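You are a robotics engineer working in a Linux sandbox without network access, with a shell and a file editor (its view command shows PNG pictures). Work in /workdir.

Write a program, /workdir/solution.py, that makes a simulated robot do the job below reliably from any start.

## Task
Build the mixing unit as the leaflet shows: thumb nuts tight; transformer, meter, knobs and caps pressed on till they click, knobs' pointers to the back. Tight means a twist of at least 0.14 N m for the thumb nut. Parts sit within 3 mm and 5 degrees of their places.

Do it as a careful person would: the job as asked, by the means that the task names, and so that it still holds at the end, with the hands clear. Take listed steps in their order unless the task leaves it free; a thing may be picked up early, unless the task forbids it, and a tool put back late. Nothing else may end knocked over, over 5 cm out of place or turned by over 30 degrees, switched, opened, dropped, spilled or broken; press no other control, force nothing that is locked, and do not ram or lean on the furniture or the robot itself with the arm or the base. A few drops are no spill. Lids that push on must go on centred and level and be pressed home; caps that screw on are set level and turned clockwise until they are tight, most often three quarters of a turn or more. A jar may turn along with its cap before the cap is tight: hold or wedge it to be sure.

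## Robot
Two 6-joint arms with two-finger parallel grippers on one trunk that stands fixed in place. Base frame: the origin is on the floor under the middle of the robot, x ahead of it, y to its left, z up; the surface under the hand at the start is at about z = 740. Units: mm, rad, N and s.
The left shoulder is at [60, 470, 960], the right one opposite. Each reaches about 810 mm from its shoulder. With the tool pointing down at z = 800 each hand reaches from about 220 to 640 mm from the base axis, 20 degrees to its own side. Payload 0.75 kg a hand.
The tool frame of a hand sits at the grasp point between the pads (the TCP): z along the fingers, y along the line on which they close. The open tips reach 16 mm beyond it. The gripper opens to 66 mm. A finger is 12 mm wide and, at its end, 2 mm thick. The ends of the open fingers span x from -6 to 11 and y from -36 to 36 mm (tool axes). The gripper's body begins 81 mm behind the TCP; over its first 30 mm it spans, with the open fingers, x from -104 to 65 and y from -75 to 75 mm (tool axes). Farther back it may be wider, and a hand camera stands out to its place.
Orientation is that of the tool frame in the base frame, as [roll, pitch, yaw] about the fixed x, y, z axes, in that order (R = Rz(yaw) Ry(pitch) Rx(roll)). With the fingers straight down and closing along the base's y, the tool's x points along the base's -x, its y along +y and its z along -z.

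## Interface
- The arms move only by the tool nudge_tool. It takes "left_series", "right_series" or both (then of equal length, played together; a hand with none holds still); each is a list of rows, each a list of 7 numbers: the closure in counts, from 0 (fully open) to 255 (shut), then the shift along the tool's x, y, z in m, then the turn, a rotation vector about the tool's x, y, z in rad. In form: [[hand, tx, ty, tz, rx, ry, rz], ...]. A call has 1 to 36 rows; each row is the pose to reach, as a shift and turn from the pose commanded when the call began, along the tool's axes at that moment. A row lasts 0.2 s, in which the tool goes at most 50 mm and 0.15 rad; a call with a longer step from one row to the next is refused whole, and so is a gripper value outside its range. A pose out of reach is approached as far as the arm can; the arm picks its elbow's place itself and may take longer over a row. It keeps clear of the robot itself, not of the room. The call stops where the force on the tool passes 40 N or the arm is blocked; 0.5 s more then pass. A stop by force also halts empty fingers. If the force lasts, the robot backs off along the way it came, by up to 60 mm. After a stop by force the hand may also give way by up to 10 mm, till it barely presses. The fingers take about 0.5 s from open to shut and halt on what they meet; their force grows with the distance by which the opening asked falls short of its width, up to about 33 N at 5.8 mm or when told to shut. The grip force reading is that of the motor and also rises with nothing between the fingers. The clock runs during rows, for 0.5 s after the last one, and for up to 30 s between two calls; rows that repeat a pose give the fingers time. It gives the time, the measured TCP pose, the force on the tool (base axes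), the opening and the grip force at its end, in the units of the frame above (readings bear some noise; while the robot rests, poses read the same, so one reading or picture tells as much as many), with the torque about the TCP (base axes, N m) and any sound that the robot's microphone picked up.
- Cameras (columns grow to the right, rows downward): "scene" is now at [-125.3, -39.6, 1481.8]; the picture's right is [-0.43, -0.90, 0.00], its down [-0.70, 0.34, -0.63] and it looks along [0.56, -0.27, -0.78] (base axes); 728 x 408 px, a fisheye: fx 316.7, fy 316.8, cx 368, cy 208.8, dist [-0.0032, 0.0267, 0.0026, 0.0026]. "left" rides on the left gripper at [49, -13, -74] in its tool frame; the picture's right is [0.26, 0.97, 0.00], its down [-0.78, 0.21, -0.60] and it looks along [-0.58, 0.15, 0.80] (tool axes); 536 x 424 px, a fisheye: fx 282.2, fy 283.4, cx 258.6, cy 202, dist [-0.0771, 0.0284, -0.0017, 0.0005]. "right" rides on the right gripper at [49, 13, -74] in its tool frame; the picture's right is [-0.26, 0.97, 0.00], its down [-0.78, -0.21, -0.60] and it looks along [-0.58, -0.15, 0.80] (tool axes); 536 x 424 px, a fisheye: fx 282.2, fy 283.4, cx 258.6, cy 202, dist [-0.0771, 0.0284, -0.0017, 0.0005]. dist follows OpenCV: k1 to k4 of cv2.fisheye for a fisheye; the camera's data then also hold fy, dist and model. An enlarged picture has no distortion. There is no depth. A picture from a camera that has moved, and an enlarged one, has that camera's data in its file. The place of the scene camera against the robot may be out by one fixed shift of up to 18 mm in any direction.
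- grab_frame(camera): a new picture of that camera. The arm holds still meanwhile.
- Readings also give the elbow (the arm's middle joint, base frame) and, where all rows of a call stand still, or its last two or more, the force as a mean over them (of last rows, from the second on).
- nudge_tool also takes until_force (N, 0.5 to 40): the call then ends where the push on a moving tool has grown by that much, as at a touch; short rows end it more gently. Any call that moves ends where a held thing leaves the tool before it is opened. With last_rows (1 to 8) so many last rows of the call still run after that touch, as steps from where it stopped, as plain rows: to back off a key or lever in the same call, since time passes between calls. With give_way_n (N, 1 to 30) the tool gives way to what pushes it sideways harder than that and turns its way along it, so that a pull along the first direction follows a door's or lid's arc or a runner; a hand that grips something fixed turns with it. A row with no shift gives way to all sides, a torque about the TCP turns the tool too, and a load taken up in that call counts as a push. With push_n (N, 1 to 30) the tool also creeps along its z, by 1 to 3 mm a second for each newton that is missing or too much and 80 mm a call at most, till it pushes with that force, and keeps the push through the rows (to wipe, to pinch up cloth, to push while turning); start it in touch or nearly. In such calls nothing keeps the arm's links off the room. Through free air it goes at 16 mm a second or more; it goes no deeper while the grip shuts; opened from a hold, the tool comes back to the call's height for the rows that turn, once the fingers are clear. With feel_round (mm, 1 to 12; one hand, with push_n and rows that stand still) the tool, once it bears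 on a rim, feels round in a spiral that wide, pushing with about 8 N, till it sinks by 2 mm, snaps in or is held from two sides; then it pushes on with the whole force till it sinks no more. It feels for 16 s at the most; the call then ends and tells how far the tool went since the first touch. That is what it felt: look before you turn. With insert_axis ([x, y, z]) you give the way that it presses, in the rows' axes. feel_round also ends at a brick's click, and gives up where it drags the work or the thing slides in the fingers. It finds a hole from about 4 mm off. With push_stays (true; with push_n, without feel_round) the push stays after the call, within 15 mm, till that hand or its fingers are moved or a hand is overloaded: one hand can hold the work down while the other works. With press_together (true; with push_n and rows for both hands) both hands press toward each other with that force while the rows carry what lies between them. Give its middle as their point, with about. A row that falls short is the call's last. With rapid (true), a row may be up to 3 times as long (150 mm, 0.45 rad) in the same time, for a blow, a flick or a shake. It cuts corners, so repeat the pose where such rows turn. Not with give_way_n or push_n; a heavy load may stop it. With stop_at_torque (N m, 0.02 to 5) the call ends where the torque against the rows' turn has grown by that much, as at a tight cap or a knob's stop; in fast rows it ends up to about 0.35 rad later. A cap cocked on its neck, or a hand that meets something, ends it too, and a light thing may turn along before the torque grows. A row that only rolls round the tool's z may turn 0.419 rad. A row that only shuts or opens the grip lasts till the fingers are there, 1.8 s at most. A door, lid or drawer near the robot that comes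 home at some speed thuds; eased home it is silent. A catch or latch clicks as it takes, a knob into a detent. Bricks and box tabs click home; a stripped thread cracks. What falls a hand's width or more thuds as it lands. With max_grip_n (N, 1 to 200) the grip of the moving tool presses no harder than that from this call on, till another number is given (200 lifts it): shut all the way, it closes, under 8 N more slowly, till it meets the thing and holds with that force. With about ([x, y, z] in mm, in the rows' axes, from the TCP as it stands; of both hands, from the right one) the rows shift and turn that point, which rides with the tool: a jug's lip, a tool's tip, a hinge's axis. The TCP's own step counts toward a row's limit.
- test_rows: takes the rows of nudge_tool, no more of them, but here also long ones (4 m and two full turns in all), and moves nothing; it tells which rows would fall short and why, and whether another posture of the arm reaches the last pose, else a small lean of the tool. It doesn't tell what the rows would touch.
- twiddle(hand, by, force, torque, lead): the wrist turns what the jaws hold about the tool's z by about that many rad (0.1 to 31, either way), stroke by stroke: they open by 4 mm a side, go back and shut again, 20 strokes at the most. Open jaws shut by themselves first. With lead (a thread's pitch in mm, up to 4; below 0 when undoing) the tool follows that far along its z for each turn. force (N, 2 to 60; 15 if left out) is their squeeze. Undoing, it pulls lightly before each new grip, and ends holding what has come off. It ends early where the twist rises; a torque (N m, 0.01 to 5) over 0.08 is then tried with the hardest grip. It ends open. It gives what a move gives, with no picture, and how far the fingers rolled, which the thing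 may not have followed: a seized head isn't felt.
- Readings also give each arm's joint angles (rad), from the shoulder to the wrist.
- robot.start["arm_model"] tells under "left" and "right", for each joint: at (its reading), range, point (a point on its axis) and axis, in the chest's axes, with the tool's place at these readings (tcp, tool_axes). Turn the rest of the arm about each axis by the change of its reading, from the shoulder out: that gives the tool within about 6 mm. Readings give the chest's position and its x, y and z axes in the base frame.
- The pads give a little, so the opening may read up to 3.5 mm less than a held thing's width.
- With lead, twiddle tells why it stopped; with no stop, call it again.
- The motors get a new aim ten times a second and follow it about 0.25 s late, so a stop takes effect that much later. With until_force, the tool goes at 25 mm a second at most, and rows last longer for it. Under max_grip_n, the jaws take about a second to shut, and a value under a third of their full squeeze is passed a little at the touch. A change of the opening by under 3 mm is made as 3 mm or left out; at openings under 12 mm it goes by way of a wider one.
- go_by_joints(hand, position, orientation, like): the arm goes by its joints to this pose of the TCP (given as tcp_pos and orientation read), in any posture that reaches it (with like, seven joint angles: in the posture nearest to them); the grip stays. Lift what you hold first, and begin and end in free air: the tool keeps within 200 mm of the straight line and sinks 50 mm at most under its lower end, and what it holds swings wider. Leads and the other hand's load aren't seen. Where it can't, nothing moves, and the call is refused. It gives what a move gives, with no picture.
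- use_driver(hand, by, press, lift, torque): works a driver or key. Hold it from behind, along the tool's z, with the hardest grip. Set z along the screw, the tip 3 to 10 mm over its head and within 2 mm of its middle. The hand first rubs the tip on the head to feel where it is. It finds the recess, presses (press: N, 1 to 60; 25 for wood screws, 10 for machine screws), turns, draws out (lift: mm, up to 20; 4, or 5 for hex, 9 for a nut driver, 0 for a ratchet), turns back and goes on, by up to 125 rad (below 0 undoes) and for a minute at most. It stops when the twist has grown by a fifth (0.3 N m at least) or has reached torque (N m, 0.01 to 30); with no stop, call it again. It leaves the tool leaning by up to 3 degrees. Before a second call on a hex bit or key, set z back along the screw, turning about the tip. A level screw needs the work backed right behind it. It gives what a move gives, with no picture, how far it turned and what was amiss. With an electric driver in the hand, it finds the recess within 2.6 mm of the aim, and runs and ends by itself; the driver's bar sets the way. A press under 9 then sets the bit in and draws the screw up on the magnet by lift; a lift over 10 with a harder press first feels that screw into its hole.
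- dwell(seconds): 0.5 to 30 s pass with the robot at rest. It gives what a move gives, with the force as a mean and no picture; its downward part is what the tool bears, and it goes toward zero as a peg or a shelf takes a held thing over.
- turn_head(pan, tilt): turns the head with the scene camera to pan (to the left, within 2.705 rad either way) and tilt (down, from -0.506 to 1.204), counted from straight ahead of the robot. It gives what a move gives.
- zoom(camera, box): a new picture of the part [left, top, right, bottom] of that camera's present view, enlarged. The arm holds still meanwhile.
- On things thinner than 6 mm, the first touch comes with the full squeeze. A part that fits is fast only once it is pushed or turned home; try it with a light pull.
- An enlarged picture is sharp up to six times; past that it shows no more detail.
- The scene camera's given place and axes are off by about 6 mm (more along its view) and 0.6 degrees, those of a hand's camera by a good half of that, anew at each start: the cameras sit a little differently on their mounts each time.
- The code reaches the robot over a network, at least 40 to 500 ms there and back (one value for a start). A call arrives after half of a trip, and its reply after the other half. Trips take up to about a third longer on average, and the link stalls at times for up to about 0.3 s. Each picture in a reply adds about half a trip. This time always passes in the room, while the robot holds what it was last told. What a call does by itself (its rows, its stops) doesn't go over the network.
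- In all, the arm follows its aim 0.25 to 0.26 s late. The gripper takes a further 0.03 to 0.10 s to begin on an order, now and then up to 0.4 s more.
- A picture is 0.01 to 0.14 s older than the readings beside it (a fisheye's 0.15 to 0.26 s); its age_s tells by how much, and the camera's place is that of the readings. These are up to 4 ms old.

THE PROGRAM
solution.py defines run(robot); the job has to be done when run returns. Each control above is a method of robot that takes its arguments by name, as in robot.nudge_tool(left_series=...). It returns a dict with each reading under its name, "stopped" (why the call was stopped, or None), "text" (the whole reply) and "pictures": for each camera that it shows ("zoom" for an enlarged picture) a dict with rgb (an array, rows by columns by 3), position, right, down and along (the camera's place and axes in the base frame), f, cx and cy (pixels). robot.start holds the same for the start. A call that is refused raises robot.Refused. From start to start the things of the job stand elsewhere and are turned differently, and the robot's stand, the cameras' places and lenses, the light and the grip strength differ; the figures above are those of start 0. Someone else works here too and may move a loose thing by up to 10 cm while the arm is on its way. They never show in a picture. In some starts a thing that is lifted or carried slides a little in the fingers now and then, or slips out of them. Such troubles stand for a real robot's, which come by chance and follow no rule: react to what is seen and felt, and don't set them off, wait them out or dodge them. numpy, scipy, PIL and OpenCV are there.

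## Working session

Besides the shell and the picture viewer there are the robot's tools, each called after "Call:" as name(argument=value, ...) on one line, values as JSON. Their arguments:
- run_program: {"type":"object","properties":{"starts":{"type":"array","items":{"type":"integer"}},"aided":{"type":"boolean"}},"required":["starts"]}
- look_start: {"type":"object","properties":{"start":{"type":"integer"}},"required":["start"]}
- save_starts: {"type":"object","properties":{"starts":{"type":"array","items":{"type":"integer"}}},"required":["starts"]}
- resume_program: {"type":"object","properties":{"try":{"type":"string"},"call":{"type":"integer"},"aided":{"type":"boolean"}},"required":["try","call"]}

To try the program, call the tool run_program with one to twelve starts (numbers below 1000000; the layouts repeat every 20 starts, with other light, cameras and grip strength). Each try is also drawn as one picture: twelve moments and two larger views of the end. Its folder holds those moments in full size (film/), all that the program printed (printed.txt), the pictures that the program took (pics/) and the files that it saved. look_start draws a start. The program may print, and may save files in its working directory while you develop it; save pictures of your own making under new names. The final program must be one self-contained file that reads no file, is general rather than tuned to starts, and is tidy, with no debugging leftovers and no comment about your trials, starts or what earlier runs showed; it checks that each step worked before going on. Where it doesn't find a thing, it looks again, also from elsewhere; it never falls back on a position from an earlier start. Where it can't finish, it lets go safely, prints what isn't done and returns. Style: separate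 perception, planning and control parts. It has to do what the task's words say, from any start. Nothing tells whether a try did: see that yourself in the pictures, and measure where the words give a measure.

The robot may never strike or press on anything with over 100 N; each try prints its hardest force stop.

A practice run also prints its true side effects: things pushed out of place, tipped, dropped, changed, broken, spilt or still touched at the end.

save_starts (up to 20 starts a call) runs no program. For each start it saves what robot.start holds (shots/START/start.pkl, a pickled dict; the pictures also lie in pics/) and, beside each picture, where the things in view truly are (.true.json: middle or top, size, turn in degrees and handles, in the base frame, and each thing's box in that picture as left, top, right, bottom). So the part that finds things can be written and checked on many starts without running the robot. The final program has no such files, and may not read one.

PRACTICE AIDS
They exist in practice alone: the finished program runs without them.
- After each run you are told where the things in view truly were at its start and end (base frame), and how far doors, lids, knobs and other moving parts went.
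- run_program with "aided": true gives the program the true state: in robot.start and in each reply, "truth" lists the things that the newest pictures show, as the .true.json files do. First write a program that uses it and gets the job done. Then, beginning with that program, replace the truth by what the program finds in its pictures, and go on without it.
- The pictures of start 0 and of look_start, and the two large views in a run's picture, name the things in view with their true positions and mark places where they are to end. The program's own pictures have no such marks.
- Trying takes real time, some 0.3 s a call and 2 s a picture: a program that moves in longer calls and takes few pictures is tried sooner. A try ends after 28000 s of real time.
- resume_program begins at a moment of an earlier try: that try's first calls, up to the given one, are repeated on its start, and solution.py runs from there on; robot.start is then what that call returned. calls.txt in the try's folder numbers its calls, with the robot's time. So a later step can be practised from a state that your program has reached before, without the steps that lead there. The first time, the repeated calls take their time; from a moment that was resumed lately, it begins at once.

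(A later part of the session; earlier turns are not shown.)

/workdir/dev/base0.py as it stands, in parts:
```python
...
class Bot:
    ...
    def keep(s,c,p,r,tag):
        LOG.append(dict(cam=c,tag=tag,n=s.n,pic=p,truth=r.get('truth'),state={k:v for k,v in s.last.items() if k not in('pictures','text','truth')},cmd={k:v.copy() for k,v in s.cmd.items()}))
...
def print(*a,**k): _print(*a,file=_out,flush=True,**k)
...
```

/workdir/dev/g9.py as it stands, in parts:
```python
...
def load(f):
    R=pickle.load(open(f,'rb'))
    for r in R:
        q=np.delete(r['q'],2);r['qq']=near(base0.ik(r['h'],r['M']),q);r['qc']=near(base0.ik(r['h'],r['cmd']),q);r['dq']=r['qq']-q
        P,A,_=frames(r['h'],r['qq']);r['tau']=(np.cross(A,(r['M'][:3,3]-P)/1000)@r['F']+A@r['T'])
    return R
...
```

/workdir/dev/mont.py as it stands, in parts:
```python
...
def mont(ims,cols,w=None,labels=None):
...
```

```bash
cd /workdir && cat dev/mont.py && cat > dev/h1.py <<'E'
exec(open('/workdir/dev/lib.py').read())
ims=[]
for s in (31,46):
    k=pickle.load(open(f'/workdir/runs/010_start{s}/keep.pkl','rb'))
    for i,v in enumerate(k['views']):
        t=v['t'];print(s,i,t['name'],t['centre'],t['tilt'],t.get('yaw'),t['size'],v['zoom']['rgb'].shape,v['miss']*[1,1,1,1e3,1e3,1e3])
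        im=cv2.resize(np.ascontiguousarray(v['zoom']['rgb'][...,::-1]),(230,230),interpolation=cv2.INTER_AREA)
        cv2.putText(im,f'{s}:{i}',(3,14),0,.5,(255,255,255),1);ims.append(im)
while len(ims)%7: ims.append(0*ims[0])
cv2.imwrite('/tmp/r12.png',np.vstack([np.hstack(ims[i:i+7]) for i in range(0,len(ims),7)]))
E
cd dev && python3 h1.py
```

```text
import sys,cv2,numpy as np
def mont(ims,cols,w=None,labels=None):
    w=w or max(i.shape[1] for i in ims)
    ims=[cv2.resize(i,(w,int(round(i.shape[0]*w/i.shape[1]))),interpolation=cv2.INTER_AREA if w<i.shape[1] else cv2.INTER_CUBIC) for i in ims]
    rows=[]
    for r in range(0,len(ims),cols):
        row=ims[r:r+cols];h=max(i.shape[0] for i in row)
        o=np.zeros((h,w*cols,3),np.uint8)
        for k,i in enumerate(row):
            o[:i.shape[0],k*w:(k+1)*w]=i
            if labels: cv2.putText(o,str(labels[r+k]),(k*w+3,14),0,.45,(0,255,255),1)
        rows.append(o)
    return np.vstack(rows)
if __name__=='__main__':
    out,cols,w=sys.argv[1],int(sys.argv[2]),int(sys.argv[3]);fs=sys.argv[4:]
    cv2.imwrite(out,mont([cv2.imread(f) for f in fs],cols,w,[f.split('/')[-1][:-4] for f in fs]))
31 0 gain knob [265.0, -655.0, 750.0] 86 -174.0 [20.0, 20.0, 17.0] (536, 536, 3) [ 0.38  2.89 -1.16  2.01  0.83 -4.31]
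31 1 gain knob [265.0, -655.0, 750.0] 86 -174.0 [20.0, 20.0, 17.0] (536, 536, 3) [ 3.22 -0.61  1.61 -2.04 -3.89 -4.  ]
31 2 gain knob [265.0, -655.0, 750.0] 86 -174.0 [20.0, 20.0, 17.0] (536, 536, 3) [ 3.04  1.17  0.17  1.19 -2.71  3.05]
31 3 fader cap [306.0, -643.0, 754.0] 34 40.0 [15.0, 22.0, 15.0] (536, 536, 3) [ 0.3  -0.01  1.03 -3.12  2.96  1.02]
31 4 fader cap [306.0, -643.0, 754.0] 34 40.0 [15.0, 22.0, 15.0] (536, 536, 3) [ 1.48 -0.43  0.6  -2.18 -3.21  2.66]
31 5 fader cap [306.0, -643.0, 754.0] 34 40.0 [15.0, 22.0, 15.0] (536, 536, 3) [ 1.35  0.59  1.76 -0.67 -0.77 -3.86]
31 6 gain knob [269.0, -558.0, 756.0] 0 170.0 [20.0, 20.0, 17.0] (536, 536, 3) [ 2.67  1.54  0.62  3.11 -5.42 -2.54]
31 7 fader cap [312.0, -506.0, 755.0] 0 -111.0 [15.0, 22.0, 15.0] (536, 536, 3) [ 2.43 -0.15  0.99 -2.19 -0.99 -5.36]
31 8 thumb nut [323.0, 103.0, 754.0] 0 -12.0 [22.0, 22.0, 13.0] (536, 536, 3) [-0.04  1.69  0.22 -4.71  1.91  0.2 ]
31 9 level meter [372.0, 119.0, 760.0] 90 -35.0 [32.0, 24.0, 34.0] (536, 536, 3) [ 1.27  1.22 -1.61  3.18 -2.13  1.28]
31 10 level meter [372.0, 119.0, 760.0] 90 -35.0 [32.0, 24.0, 34.0] (536, 536, 3) [0.08 1.52 0.73 5.4  3.35 2.55]
31 11 level meter [372.0, 119.0, 760.0] 90 -35.0 [32.0, 24.0, 34.0] (536, 536, 3) [-1.11  2.26 -0.81  3.16  7.86  3.31]
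31 12 thumb nut [293.0, 176.0, 754.0] 0 -54.0 [22.0, 22.0, 13.0] (536, 536, 3) [ 0.95  0.3  -0.71  0.94  0.7   5.46]
31 13 copper transformer [371.0, 195.0, 760.0] 0 11.0 [22.0, 22.0, 24.0] (536, 536, 3) [ 1.51  1.56 -1.83 -0.54  3.15  0.04]
31 14 thumb nut [414.0, 251.0, 749.0] 38 55.0 [22.0, 22.0, 13.0] (536, 536, 3) [ 0.21  2.53 -3.28  2.77  5.89 -0.62]
31 15 thumb nut [414.0, 251.0, 749.0] 38 55.0 [22.0, 22.0, 13.0] (536, 536, 3) [ 1.73  1.35 -0.04  2.59  1.78 -3.42]
31 16 thumb nut [414.0, 251.0, 749.0] 38 55.0 [22.0, 22.0, 13.0] (536, 536, 3) [-0.53  1.9   2.29 -1.28  0.94  1.08]
31 17 thumb nut [300.0, 259.0, 750.0] 90 8.0 [22.0, 22.0, 13.0] (536, 536, 3) [ 0.89  0.59  0.81 -4.91 -0.08  0.7 ]
31 18 thumb nut [300.0, 259.0, 750.0] 90 8.0 [22.0, 22.0, 13.0] (536, 536, 3) [ 1.27  2.17 -1.06  2.41 -2.77  2.73]
31 19 thumb nut [300.0, 259.0, 750.0] 90 8.0 [22.0, 22.0, 13.0] (536, 536, 3) [ 0.96  0.81 -0.54  0.15 -1.67 -0.08]
46 0 gain knob [271.0, -790.0, 750.0] 86 113.0 [20.0, 20.0, 17.0] (536, 536, 3) [-0.52  1.74 -1.39 -4.71  1.55 -1.3 ]
46 1 gain knob [271.0, -790.0, 750.0] 86 113.0 [20.0, 20.0, 17.0] (536, 536, 3) [-0.51  2.18 -1.36  2.52 -1.01 -2.2 ]
46 2 gain knob [271.0, -790.0, 750.0] 86 113.0 [20.0, 20.0, 17.0] (536, 536, 3) [ 0.35  0.04 -0.66 -3.89  4.02  5.62]
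46 3 gain knob [303.0, -677.0, 756.0] 0 69.0 [20.0, 20.0, 17.0] (536, 536, 3) [ 1.09  0.46  0.76 -1.24 -0.83  2.7 ]
46 4 fader cap [379.0, -658.0, 755.0] 0 -107.0 [15.0, 22.0, 15.0] (536, 536, 3) [-0.05  0.26  0.13 -0.93  1.52  1.58]
46 5 gain knob [340.0, -604.0, 756.0] 0 -128.0 [20.0, 20.0, 17.0] (536, 536, 3) [-0.02  0.85  0.38 -0.9  -2.82  0.27]
46 6 fader cap [294.0, -544.0, 755.0] 0 129.0 [15.0, 22.0, 15.0] (536, 536, 3) [  1.52  -0.19   2.39  -0.87 -10.02   2.4 ]
46 7 thumb nut [372.0, -57.0, 754.0] 0 -65.0 [22.0, 22.0, 13.0] (536, 536, 3) [-1.65  1.37  0.31  1.6   2.86  6.16]
46 8 thumb nut [424.0, -54.0, 754.0] 0 115.0 [22.0, 22.0, 13.0] (536, 536, 3) [ 0.25  0.84  0.14 -1.09  0.47  3.42]
46 9 copper transformer [296.0, -14.0, 760.0] 0 95.0 [22.0, 22.0, 24.0] (536, 536, 3) [ 0.5   1.3   0.94 -1.5   3.52  0.26]
46 10 thumb nut [381.0, 52.0, 754.0] 0 46.0 [22.0, 22.0, 13.0] (536, 536, 3) [ 1.21  2.69  1.09  3.33 -2.44 -0.15]
46 11 level meter [445.0, 99.0, 758.0] 107 -153.0 [32.0, 24.0, 34.0] (536, 536, 3) [-1.75  0.66 -1.93  2.43  2.19 -0.63]
46 12 level meter [445.0, 99.0, 758.0] 107 -153.0 [32.0, 24.0, 34.0] (536, 536, 3) [-0.86  1.69 -6.16  4.23  6.31 -1.37]
46 13 level meter [445.0, 99.0, 758.0] 107 -153.0 [32.0, 24.0, 34.0] (536, 536, 3) [ 0.42  1.78  2.65 -0.24 -1.8  -2.91]
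46 14 thumb nut [510.0, 103.0, 750.0] 90 178.0 [22.0, 22.0, 13.0] (536, 536, 3) [-0.49  0.27  0.52 -2.52 -3.76 -0.52]
46 15 thumb nut [510.0, 103.0, 750.0] 90 178.0 [22.0, 22.0, 13.0] (536, 536, 3) [ 0.03  2.12 -2.66  1.83  2.75  1.99]
46 16 thumb nut [510.0, 103.0, 750.0] 90 178.0 [22.0, 22.0, 13.0] (536, 536, 3) [-3.32  0.09 -4.66  5.18  6.74  0.83]
```

View /tmp/r12.png

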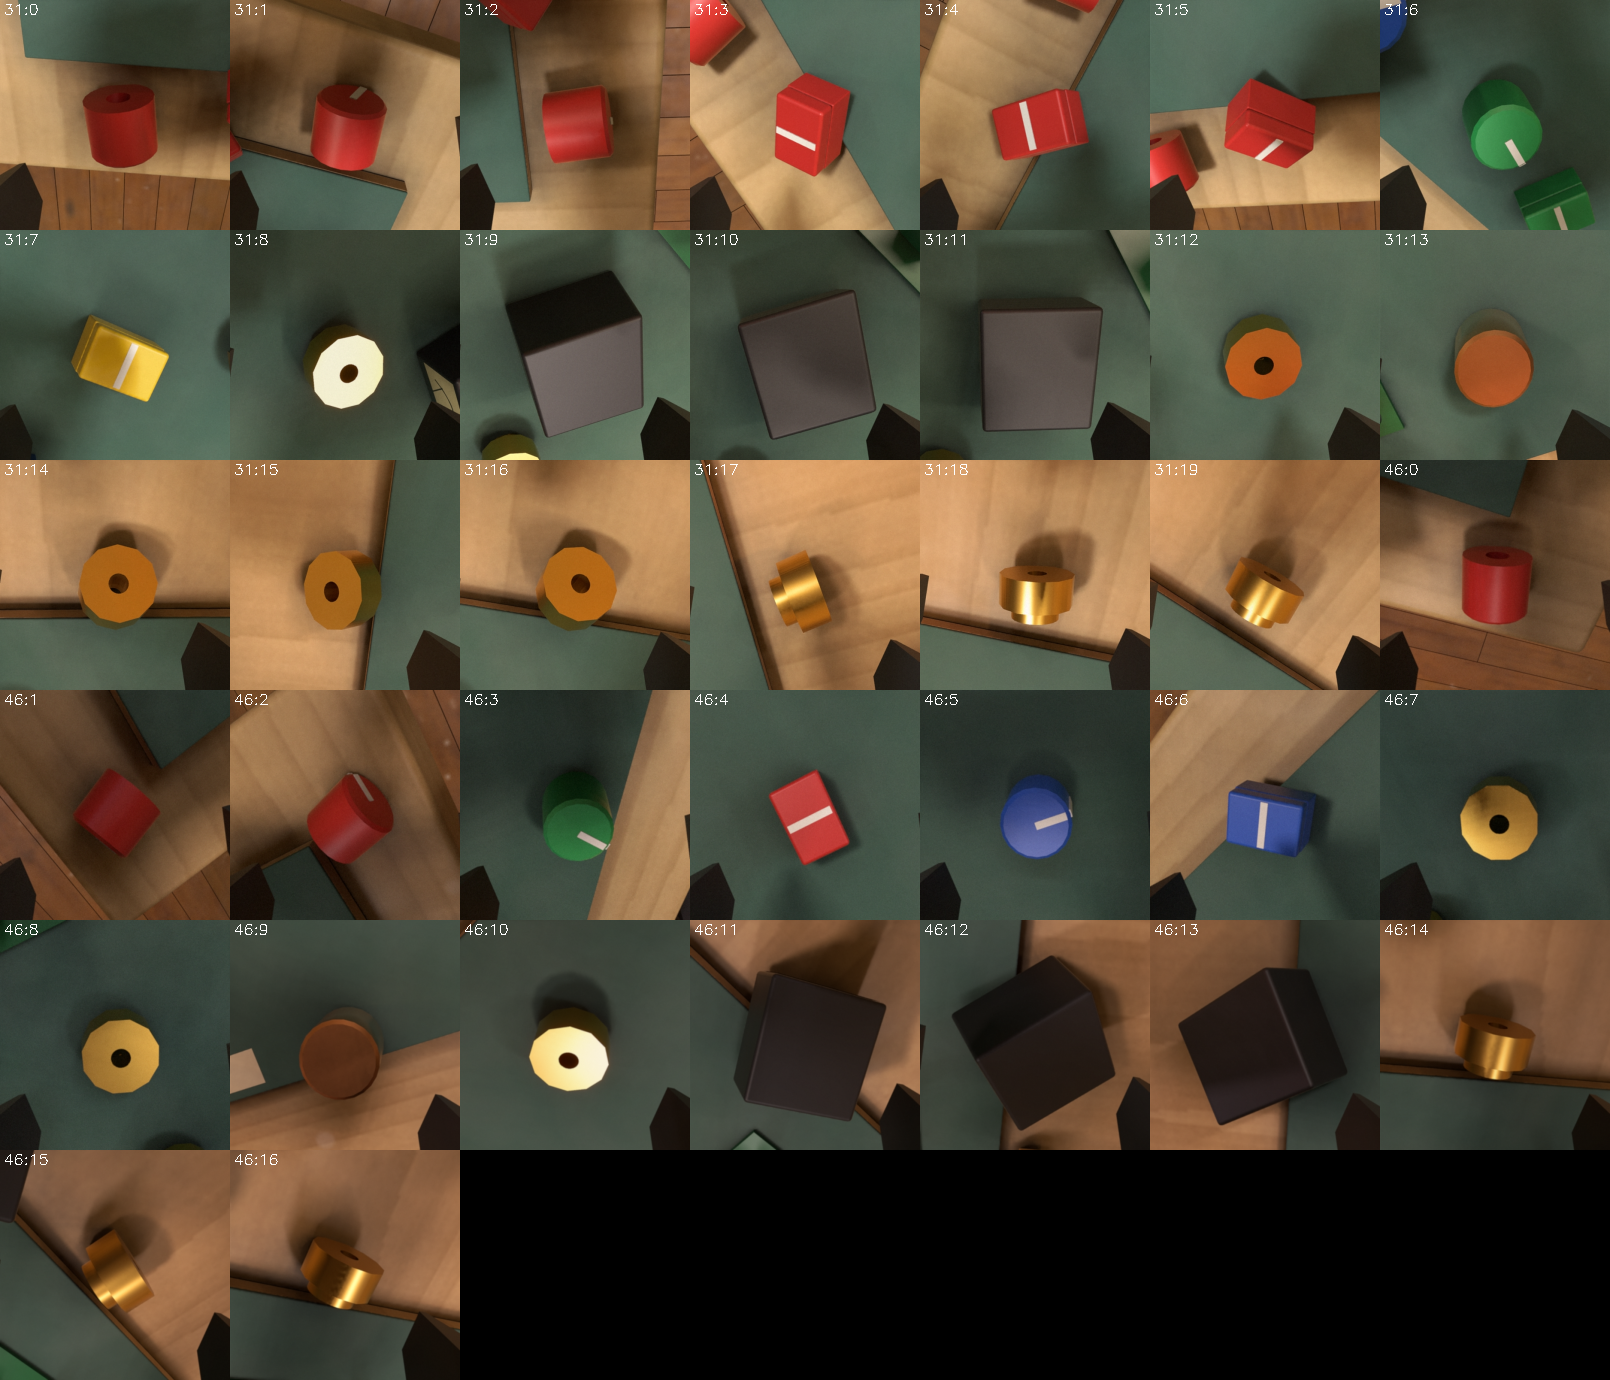

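```bash
cd /workdir && cat > dev/h2.py <<'E'
exec(open('/workdir/dev/lib.py').read())
K={s:pickle.load(open(f'/workdir/runs/010_start{s}/keep.pkl','rb')) for s in (31,46)}
ims=[K[s]['views'][i]['zoom']['rgb'][110:430,110:430,::-1].copy() for s,i in [(31,0),(31,2),(31,1),(46,5),(31,3),(31,5),(31,7),(46,6),(31,18),(31,15),(31,13),(46,9)]]
cv2.imwrite('/tmp/r13.png',mont(ims,4,400))
E
cd dev && python3 h2.py
```

```text
(no output)
```

View /tmp/r13.png

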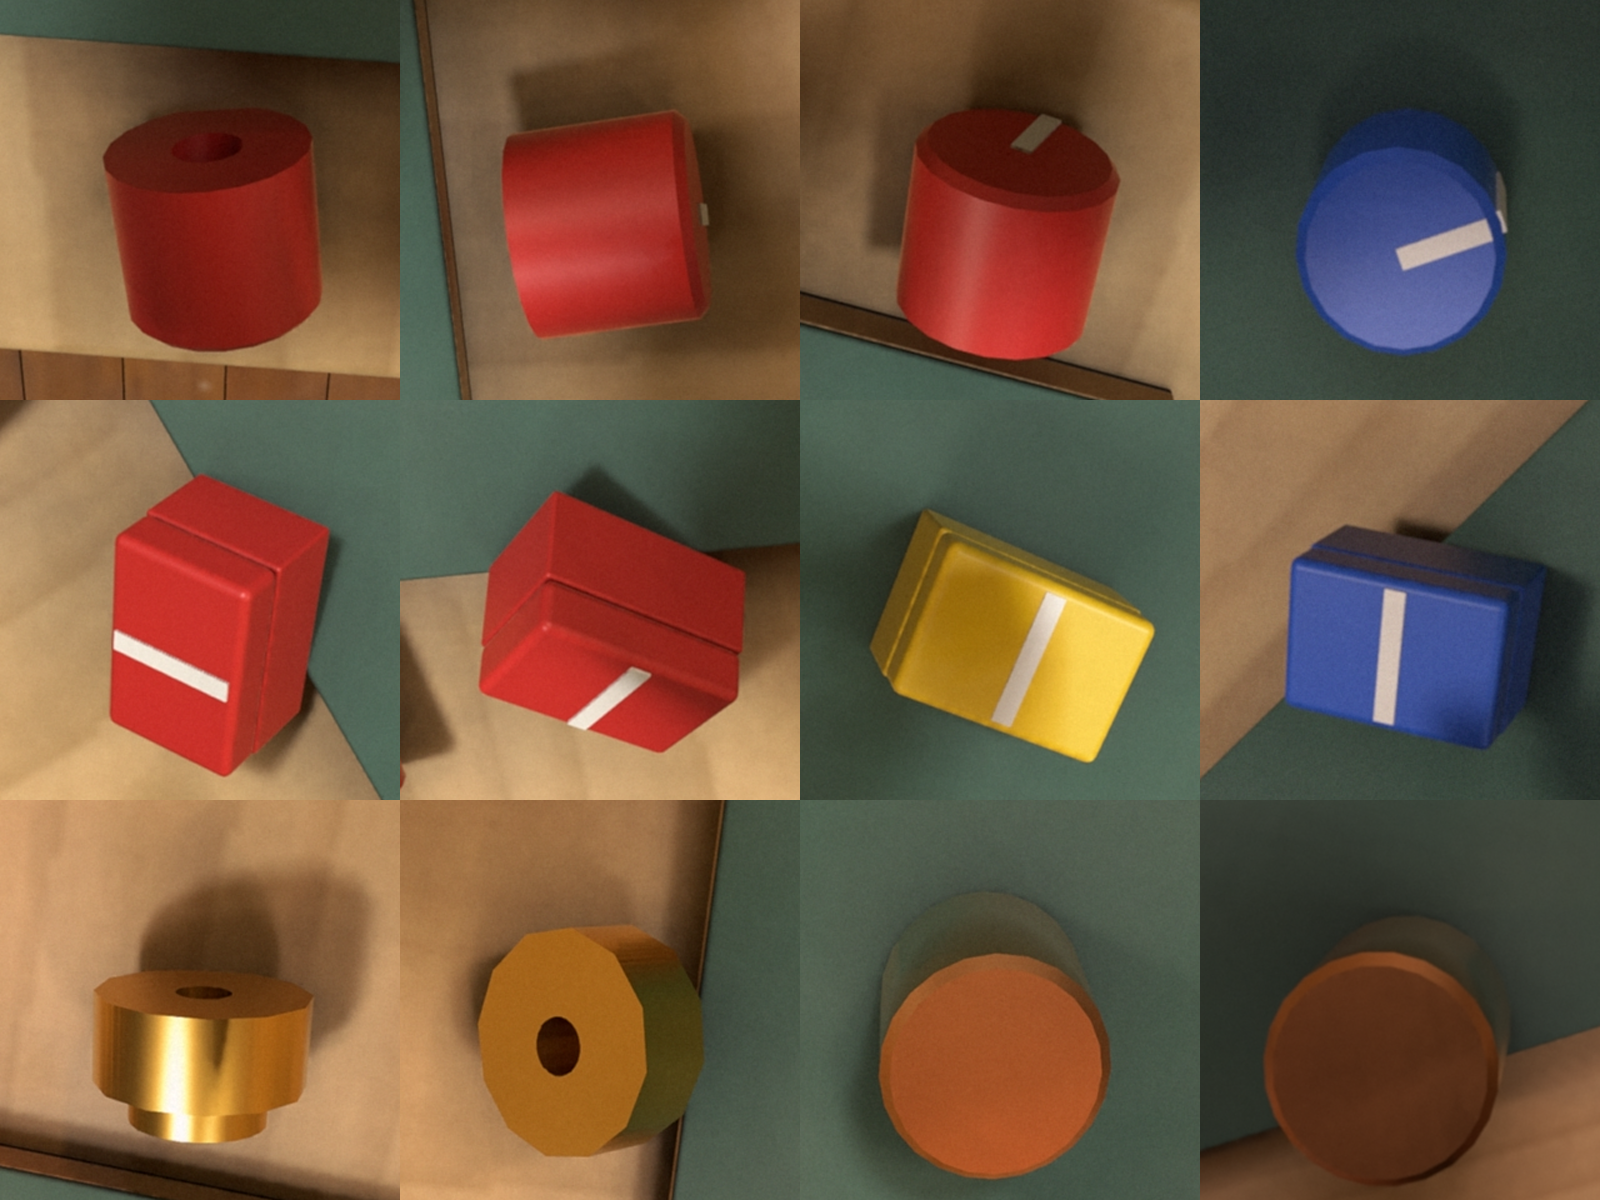

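```bash
cd /workdir && cat > dev/h2.py <<'E'
exec(open('/workdir/dev/lib.py').read())
K={s:pickle.load(open(f'/workdir/runs/010_start{s}/keep.pkl','rb')) for s in (31,46)}
ims=[K[s]['tiles'][i]['rgb'][...,::-1].copy() for s,i in [(31,3),(31,0),(46,3),(46,0)]]
print([i.shape for i in ims])
cv2.imwrite('/tmp/r14.png',mont(ims,2,728))
E
cd dev && python3 h2.py
```

```text
[(728, 728, 3), (728, 728, 3), (728, 728, 3), (728, 728, 3)]
```

View /tmp/r14.png

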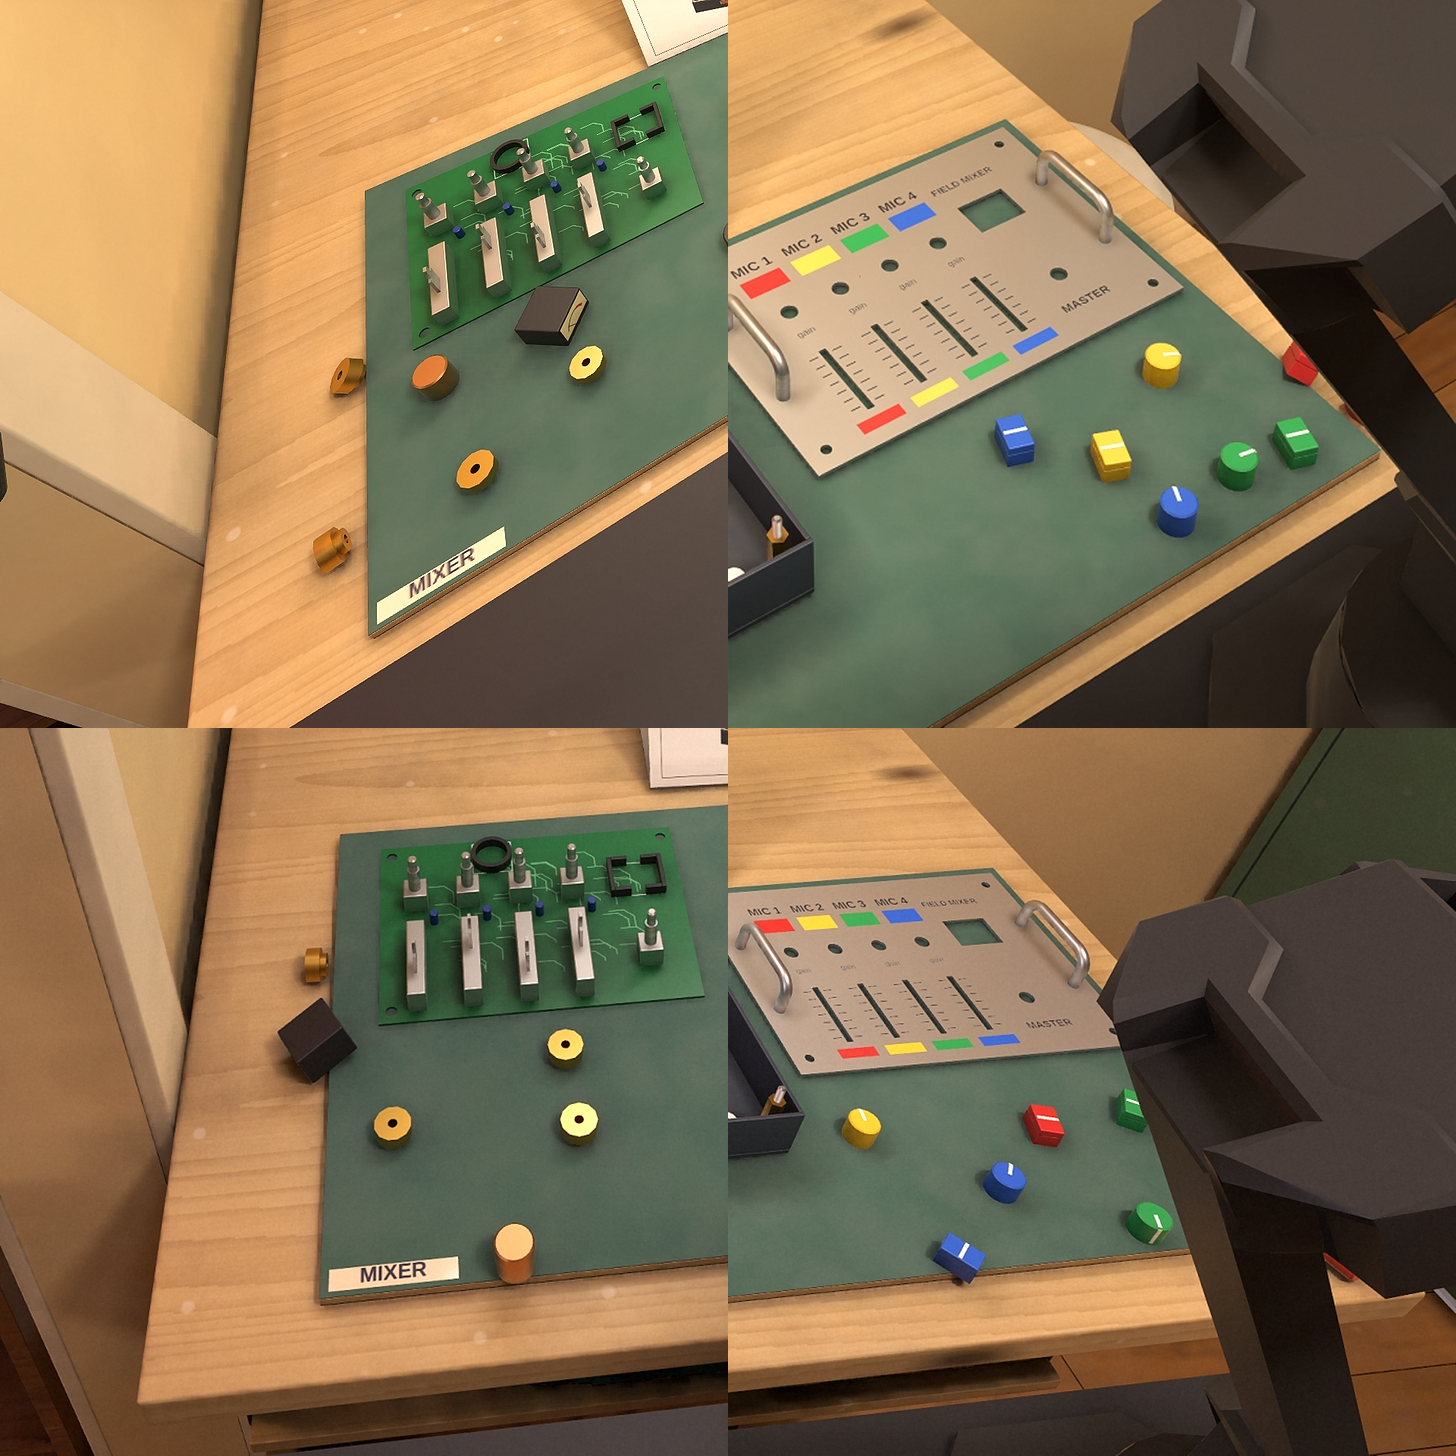

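```bash
cd /workdir && python3 - <<'E'
import json
j=json.load(open('shots/11/pics/000_scene.true.json'))
print({k:v for k,v in j.items() if k!='things'})
for t in j['things'][:16]: print(t)
E
```

```text
{'time_s': 0.0}
{'name': 'circuit board', 'centre': [484.0, 107.0, 771.0], 'size': [210.0, 150.0, 47.0], 'yaw': -90.0, 'tilt': 0, 'foot_top_z': [748.0, 795.0], 'box': [236, 84, 314, 141]}
{'name': 'mixing unit panel', 'centre': [479.0, -498.0, 766.0], 'size': [260.0, 180.0, 38.0], 'yaw': -90.0, 'tilt': 0, 'foot_top_z': [748.0, 785.0], 'handles': [[479.0, -381.0, 780.0], [479.0, -615.0, 780.0]], 'box': [417, 53, 511, 107]}
{'name': 'copper transformer', 'centre': [371.0, 195.0, 760.0], 'size': [22.0, 22.0, 24.0], 'yaw': 11.0, 'tilt': 0, 'foot_top_z': [748.0, 772.0], 'box': [241, 141, 251, 153]}
{'name': 'level meter', 'centre': [372.0, 119.0, 760.0], 'size': [32.0, 24.0, 34.0], 'yaw': -35.0, 'tilt': 90, 'foot_top_z': [748.0, 772.0], 'box': [263, 130, 280, 148]}
{'name': 'gain knob', 'centre': [265.0, -655.0, 750.0], 'size': [20.0, 20.0, 17.0], 'yaw': -174.0, 'tilt': 86, 'foot_top_z': [736.0, 763.0], 'box': [531, 117, 539, 125]}
{'name': 'fader cap', 'centre': [306.0, -643.0, 754.0], 'size': [15.0, 22.0, 15.0], 'yaw': 40.0, 'tilt': 34, 'foot_top_z': [740.0, 767.0], 'box': [522, 106, 529, 115]}
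{'name': 'thumb nut', 'centre': [414.0, 251.0, 749.0], 'size': [22.0, 22.0, 13.0], 'yaw': 55.0, 'tilt': 38, 'foot_top_z': [735.0, 763.0], 'box': [224, 137, 231, 146]}
{'name': 'gain knob', 'centre': [346.0, -572.0, 756.0], 'size': [20.0, 20.0, 17.0], 'yaw': 150.0, 'tilt': 0, 'foot_top_z': [748.0, 765.0], 'box': [498, 98, 507, 107]}
{'name': 'fader cap', 'centre': [312.0, -506.0, 755.0], 'size': [15.0, 22.0, 15.0], 'yaw': -111.0, 'tilt': 0, 'foot_top_z': [748.0, 763.0], 'box': [487, 110, 493, 119]}
{'name': 'thumb nut', 'centre': [323.0, 103.0, 754.0], 'size': [22.0, 22.0, 13.0], 'yaw': -12.0, 'tilt': 0, 'foot_top_z': [748.0, 761.0], 'box': [275, 149, 285, 158]}
{'name': 'gain knob', 'centre': [269.0, -558.0, 756.0], 'size': [20.0, 20.0, 17.0], 'yaw': 170.0, 'tilt': 0, 'foot_top_z': [748.0, 765.0], 'box': [506, 119, 514, 128]}
{'name': 'fader cap', 'centre': [264.0, -596.0, 755.0], 'size': [15.0, 22.0, 15.0], 'yaw': -107.0, 'tilt': 0, 'foot_top_z': [748.0, 763.0], 'box': [517, 118, 525, 128]}
{'name': 'thumb nut', 'centre': [293.0, 176.0, 754.0], 'size': [22.0, 22.0, 13.0], 'yaw': -54.0, 'tilt': 0, 'foot_top_z': [748.0, 761.0], 'box': [251, 166, 260, 175]}
{'name': 'gain knob', 'centre': [264.0, -511.0, 756.0], 'size': [20.0, 20.0, 17.0], 'yaw': -114.0, 'tilt': 0, 'foot_top_z': [748.0, 765.0], 'box': [493, 121, 502, 132]}
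{'name': 'fader cap', 'centre': [349.0, -469.0, 755.0], 'size': [15.0, 22.0, 15.0], 'yaw': -107.0, 'tilt': 0, 'foot_top_z': [748.0, 763.0], 'box': [470, 101, 477, 110]}
{'name': 'thumb nut', 'centre': [300.0, 259.0, 750.0], 'size': [22.0, 22.0, 13.0], 'yaw': 8.0, 'tilt': 90, 'foot_top_z': [736.0, 765.0]}
```

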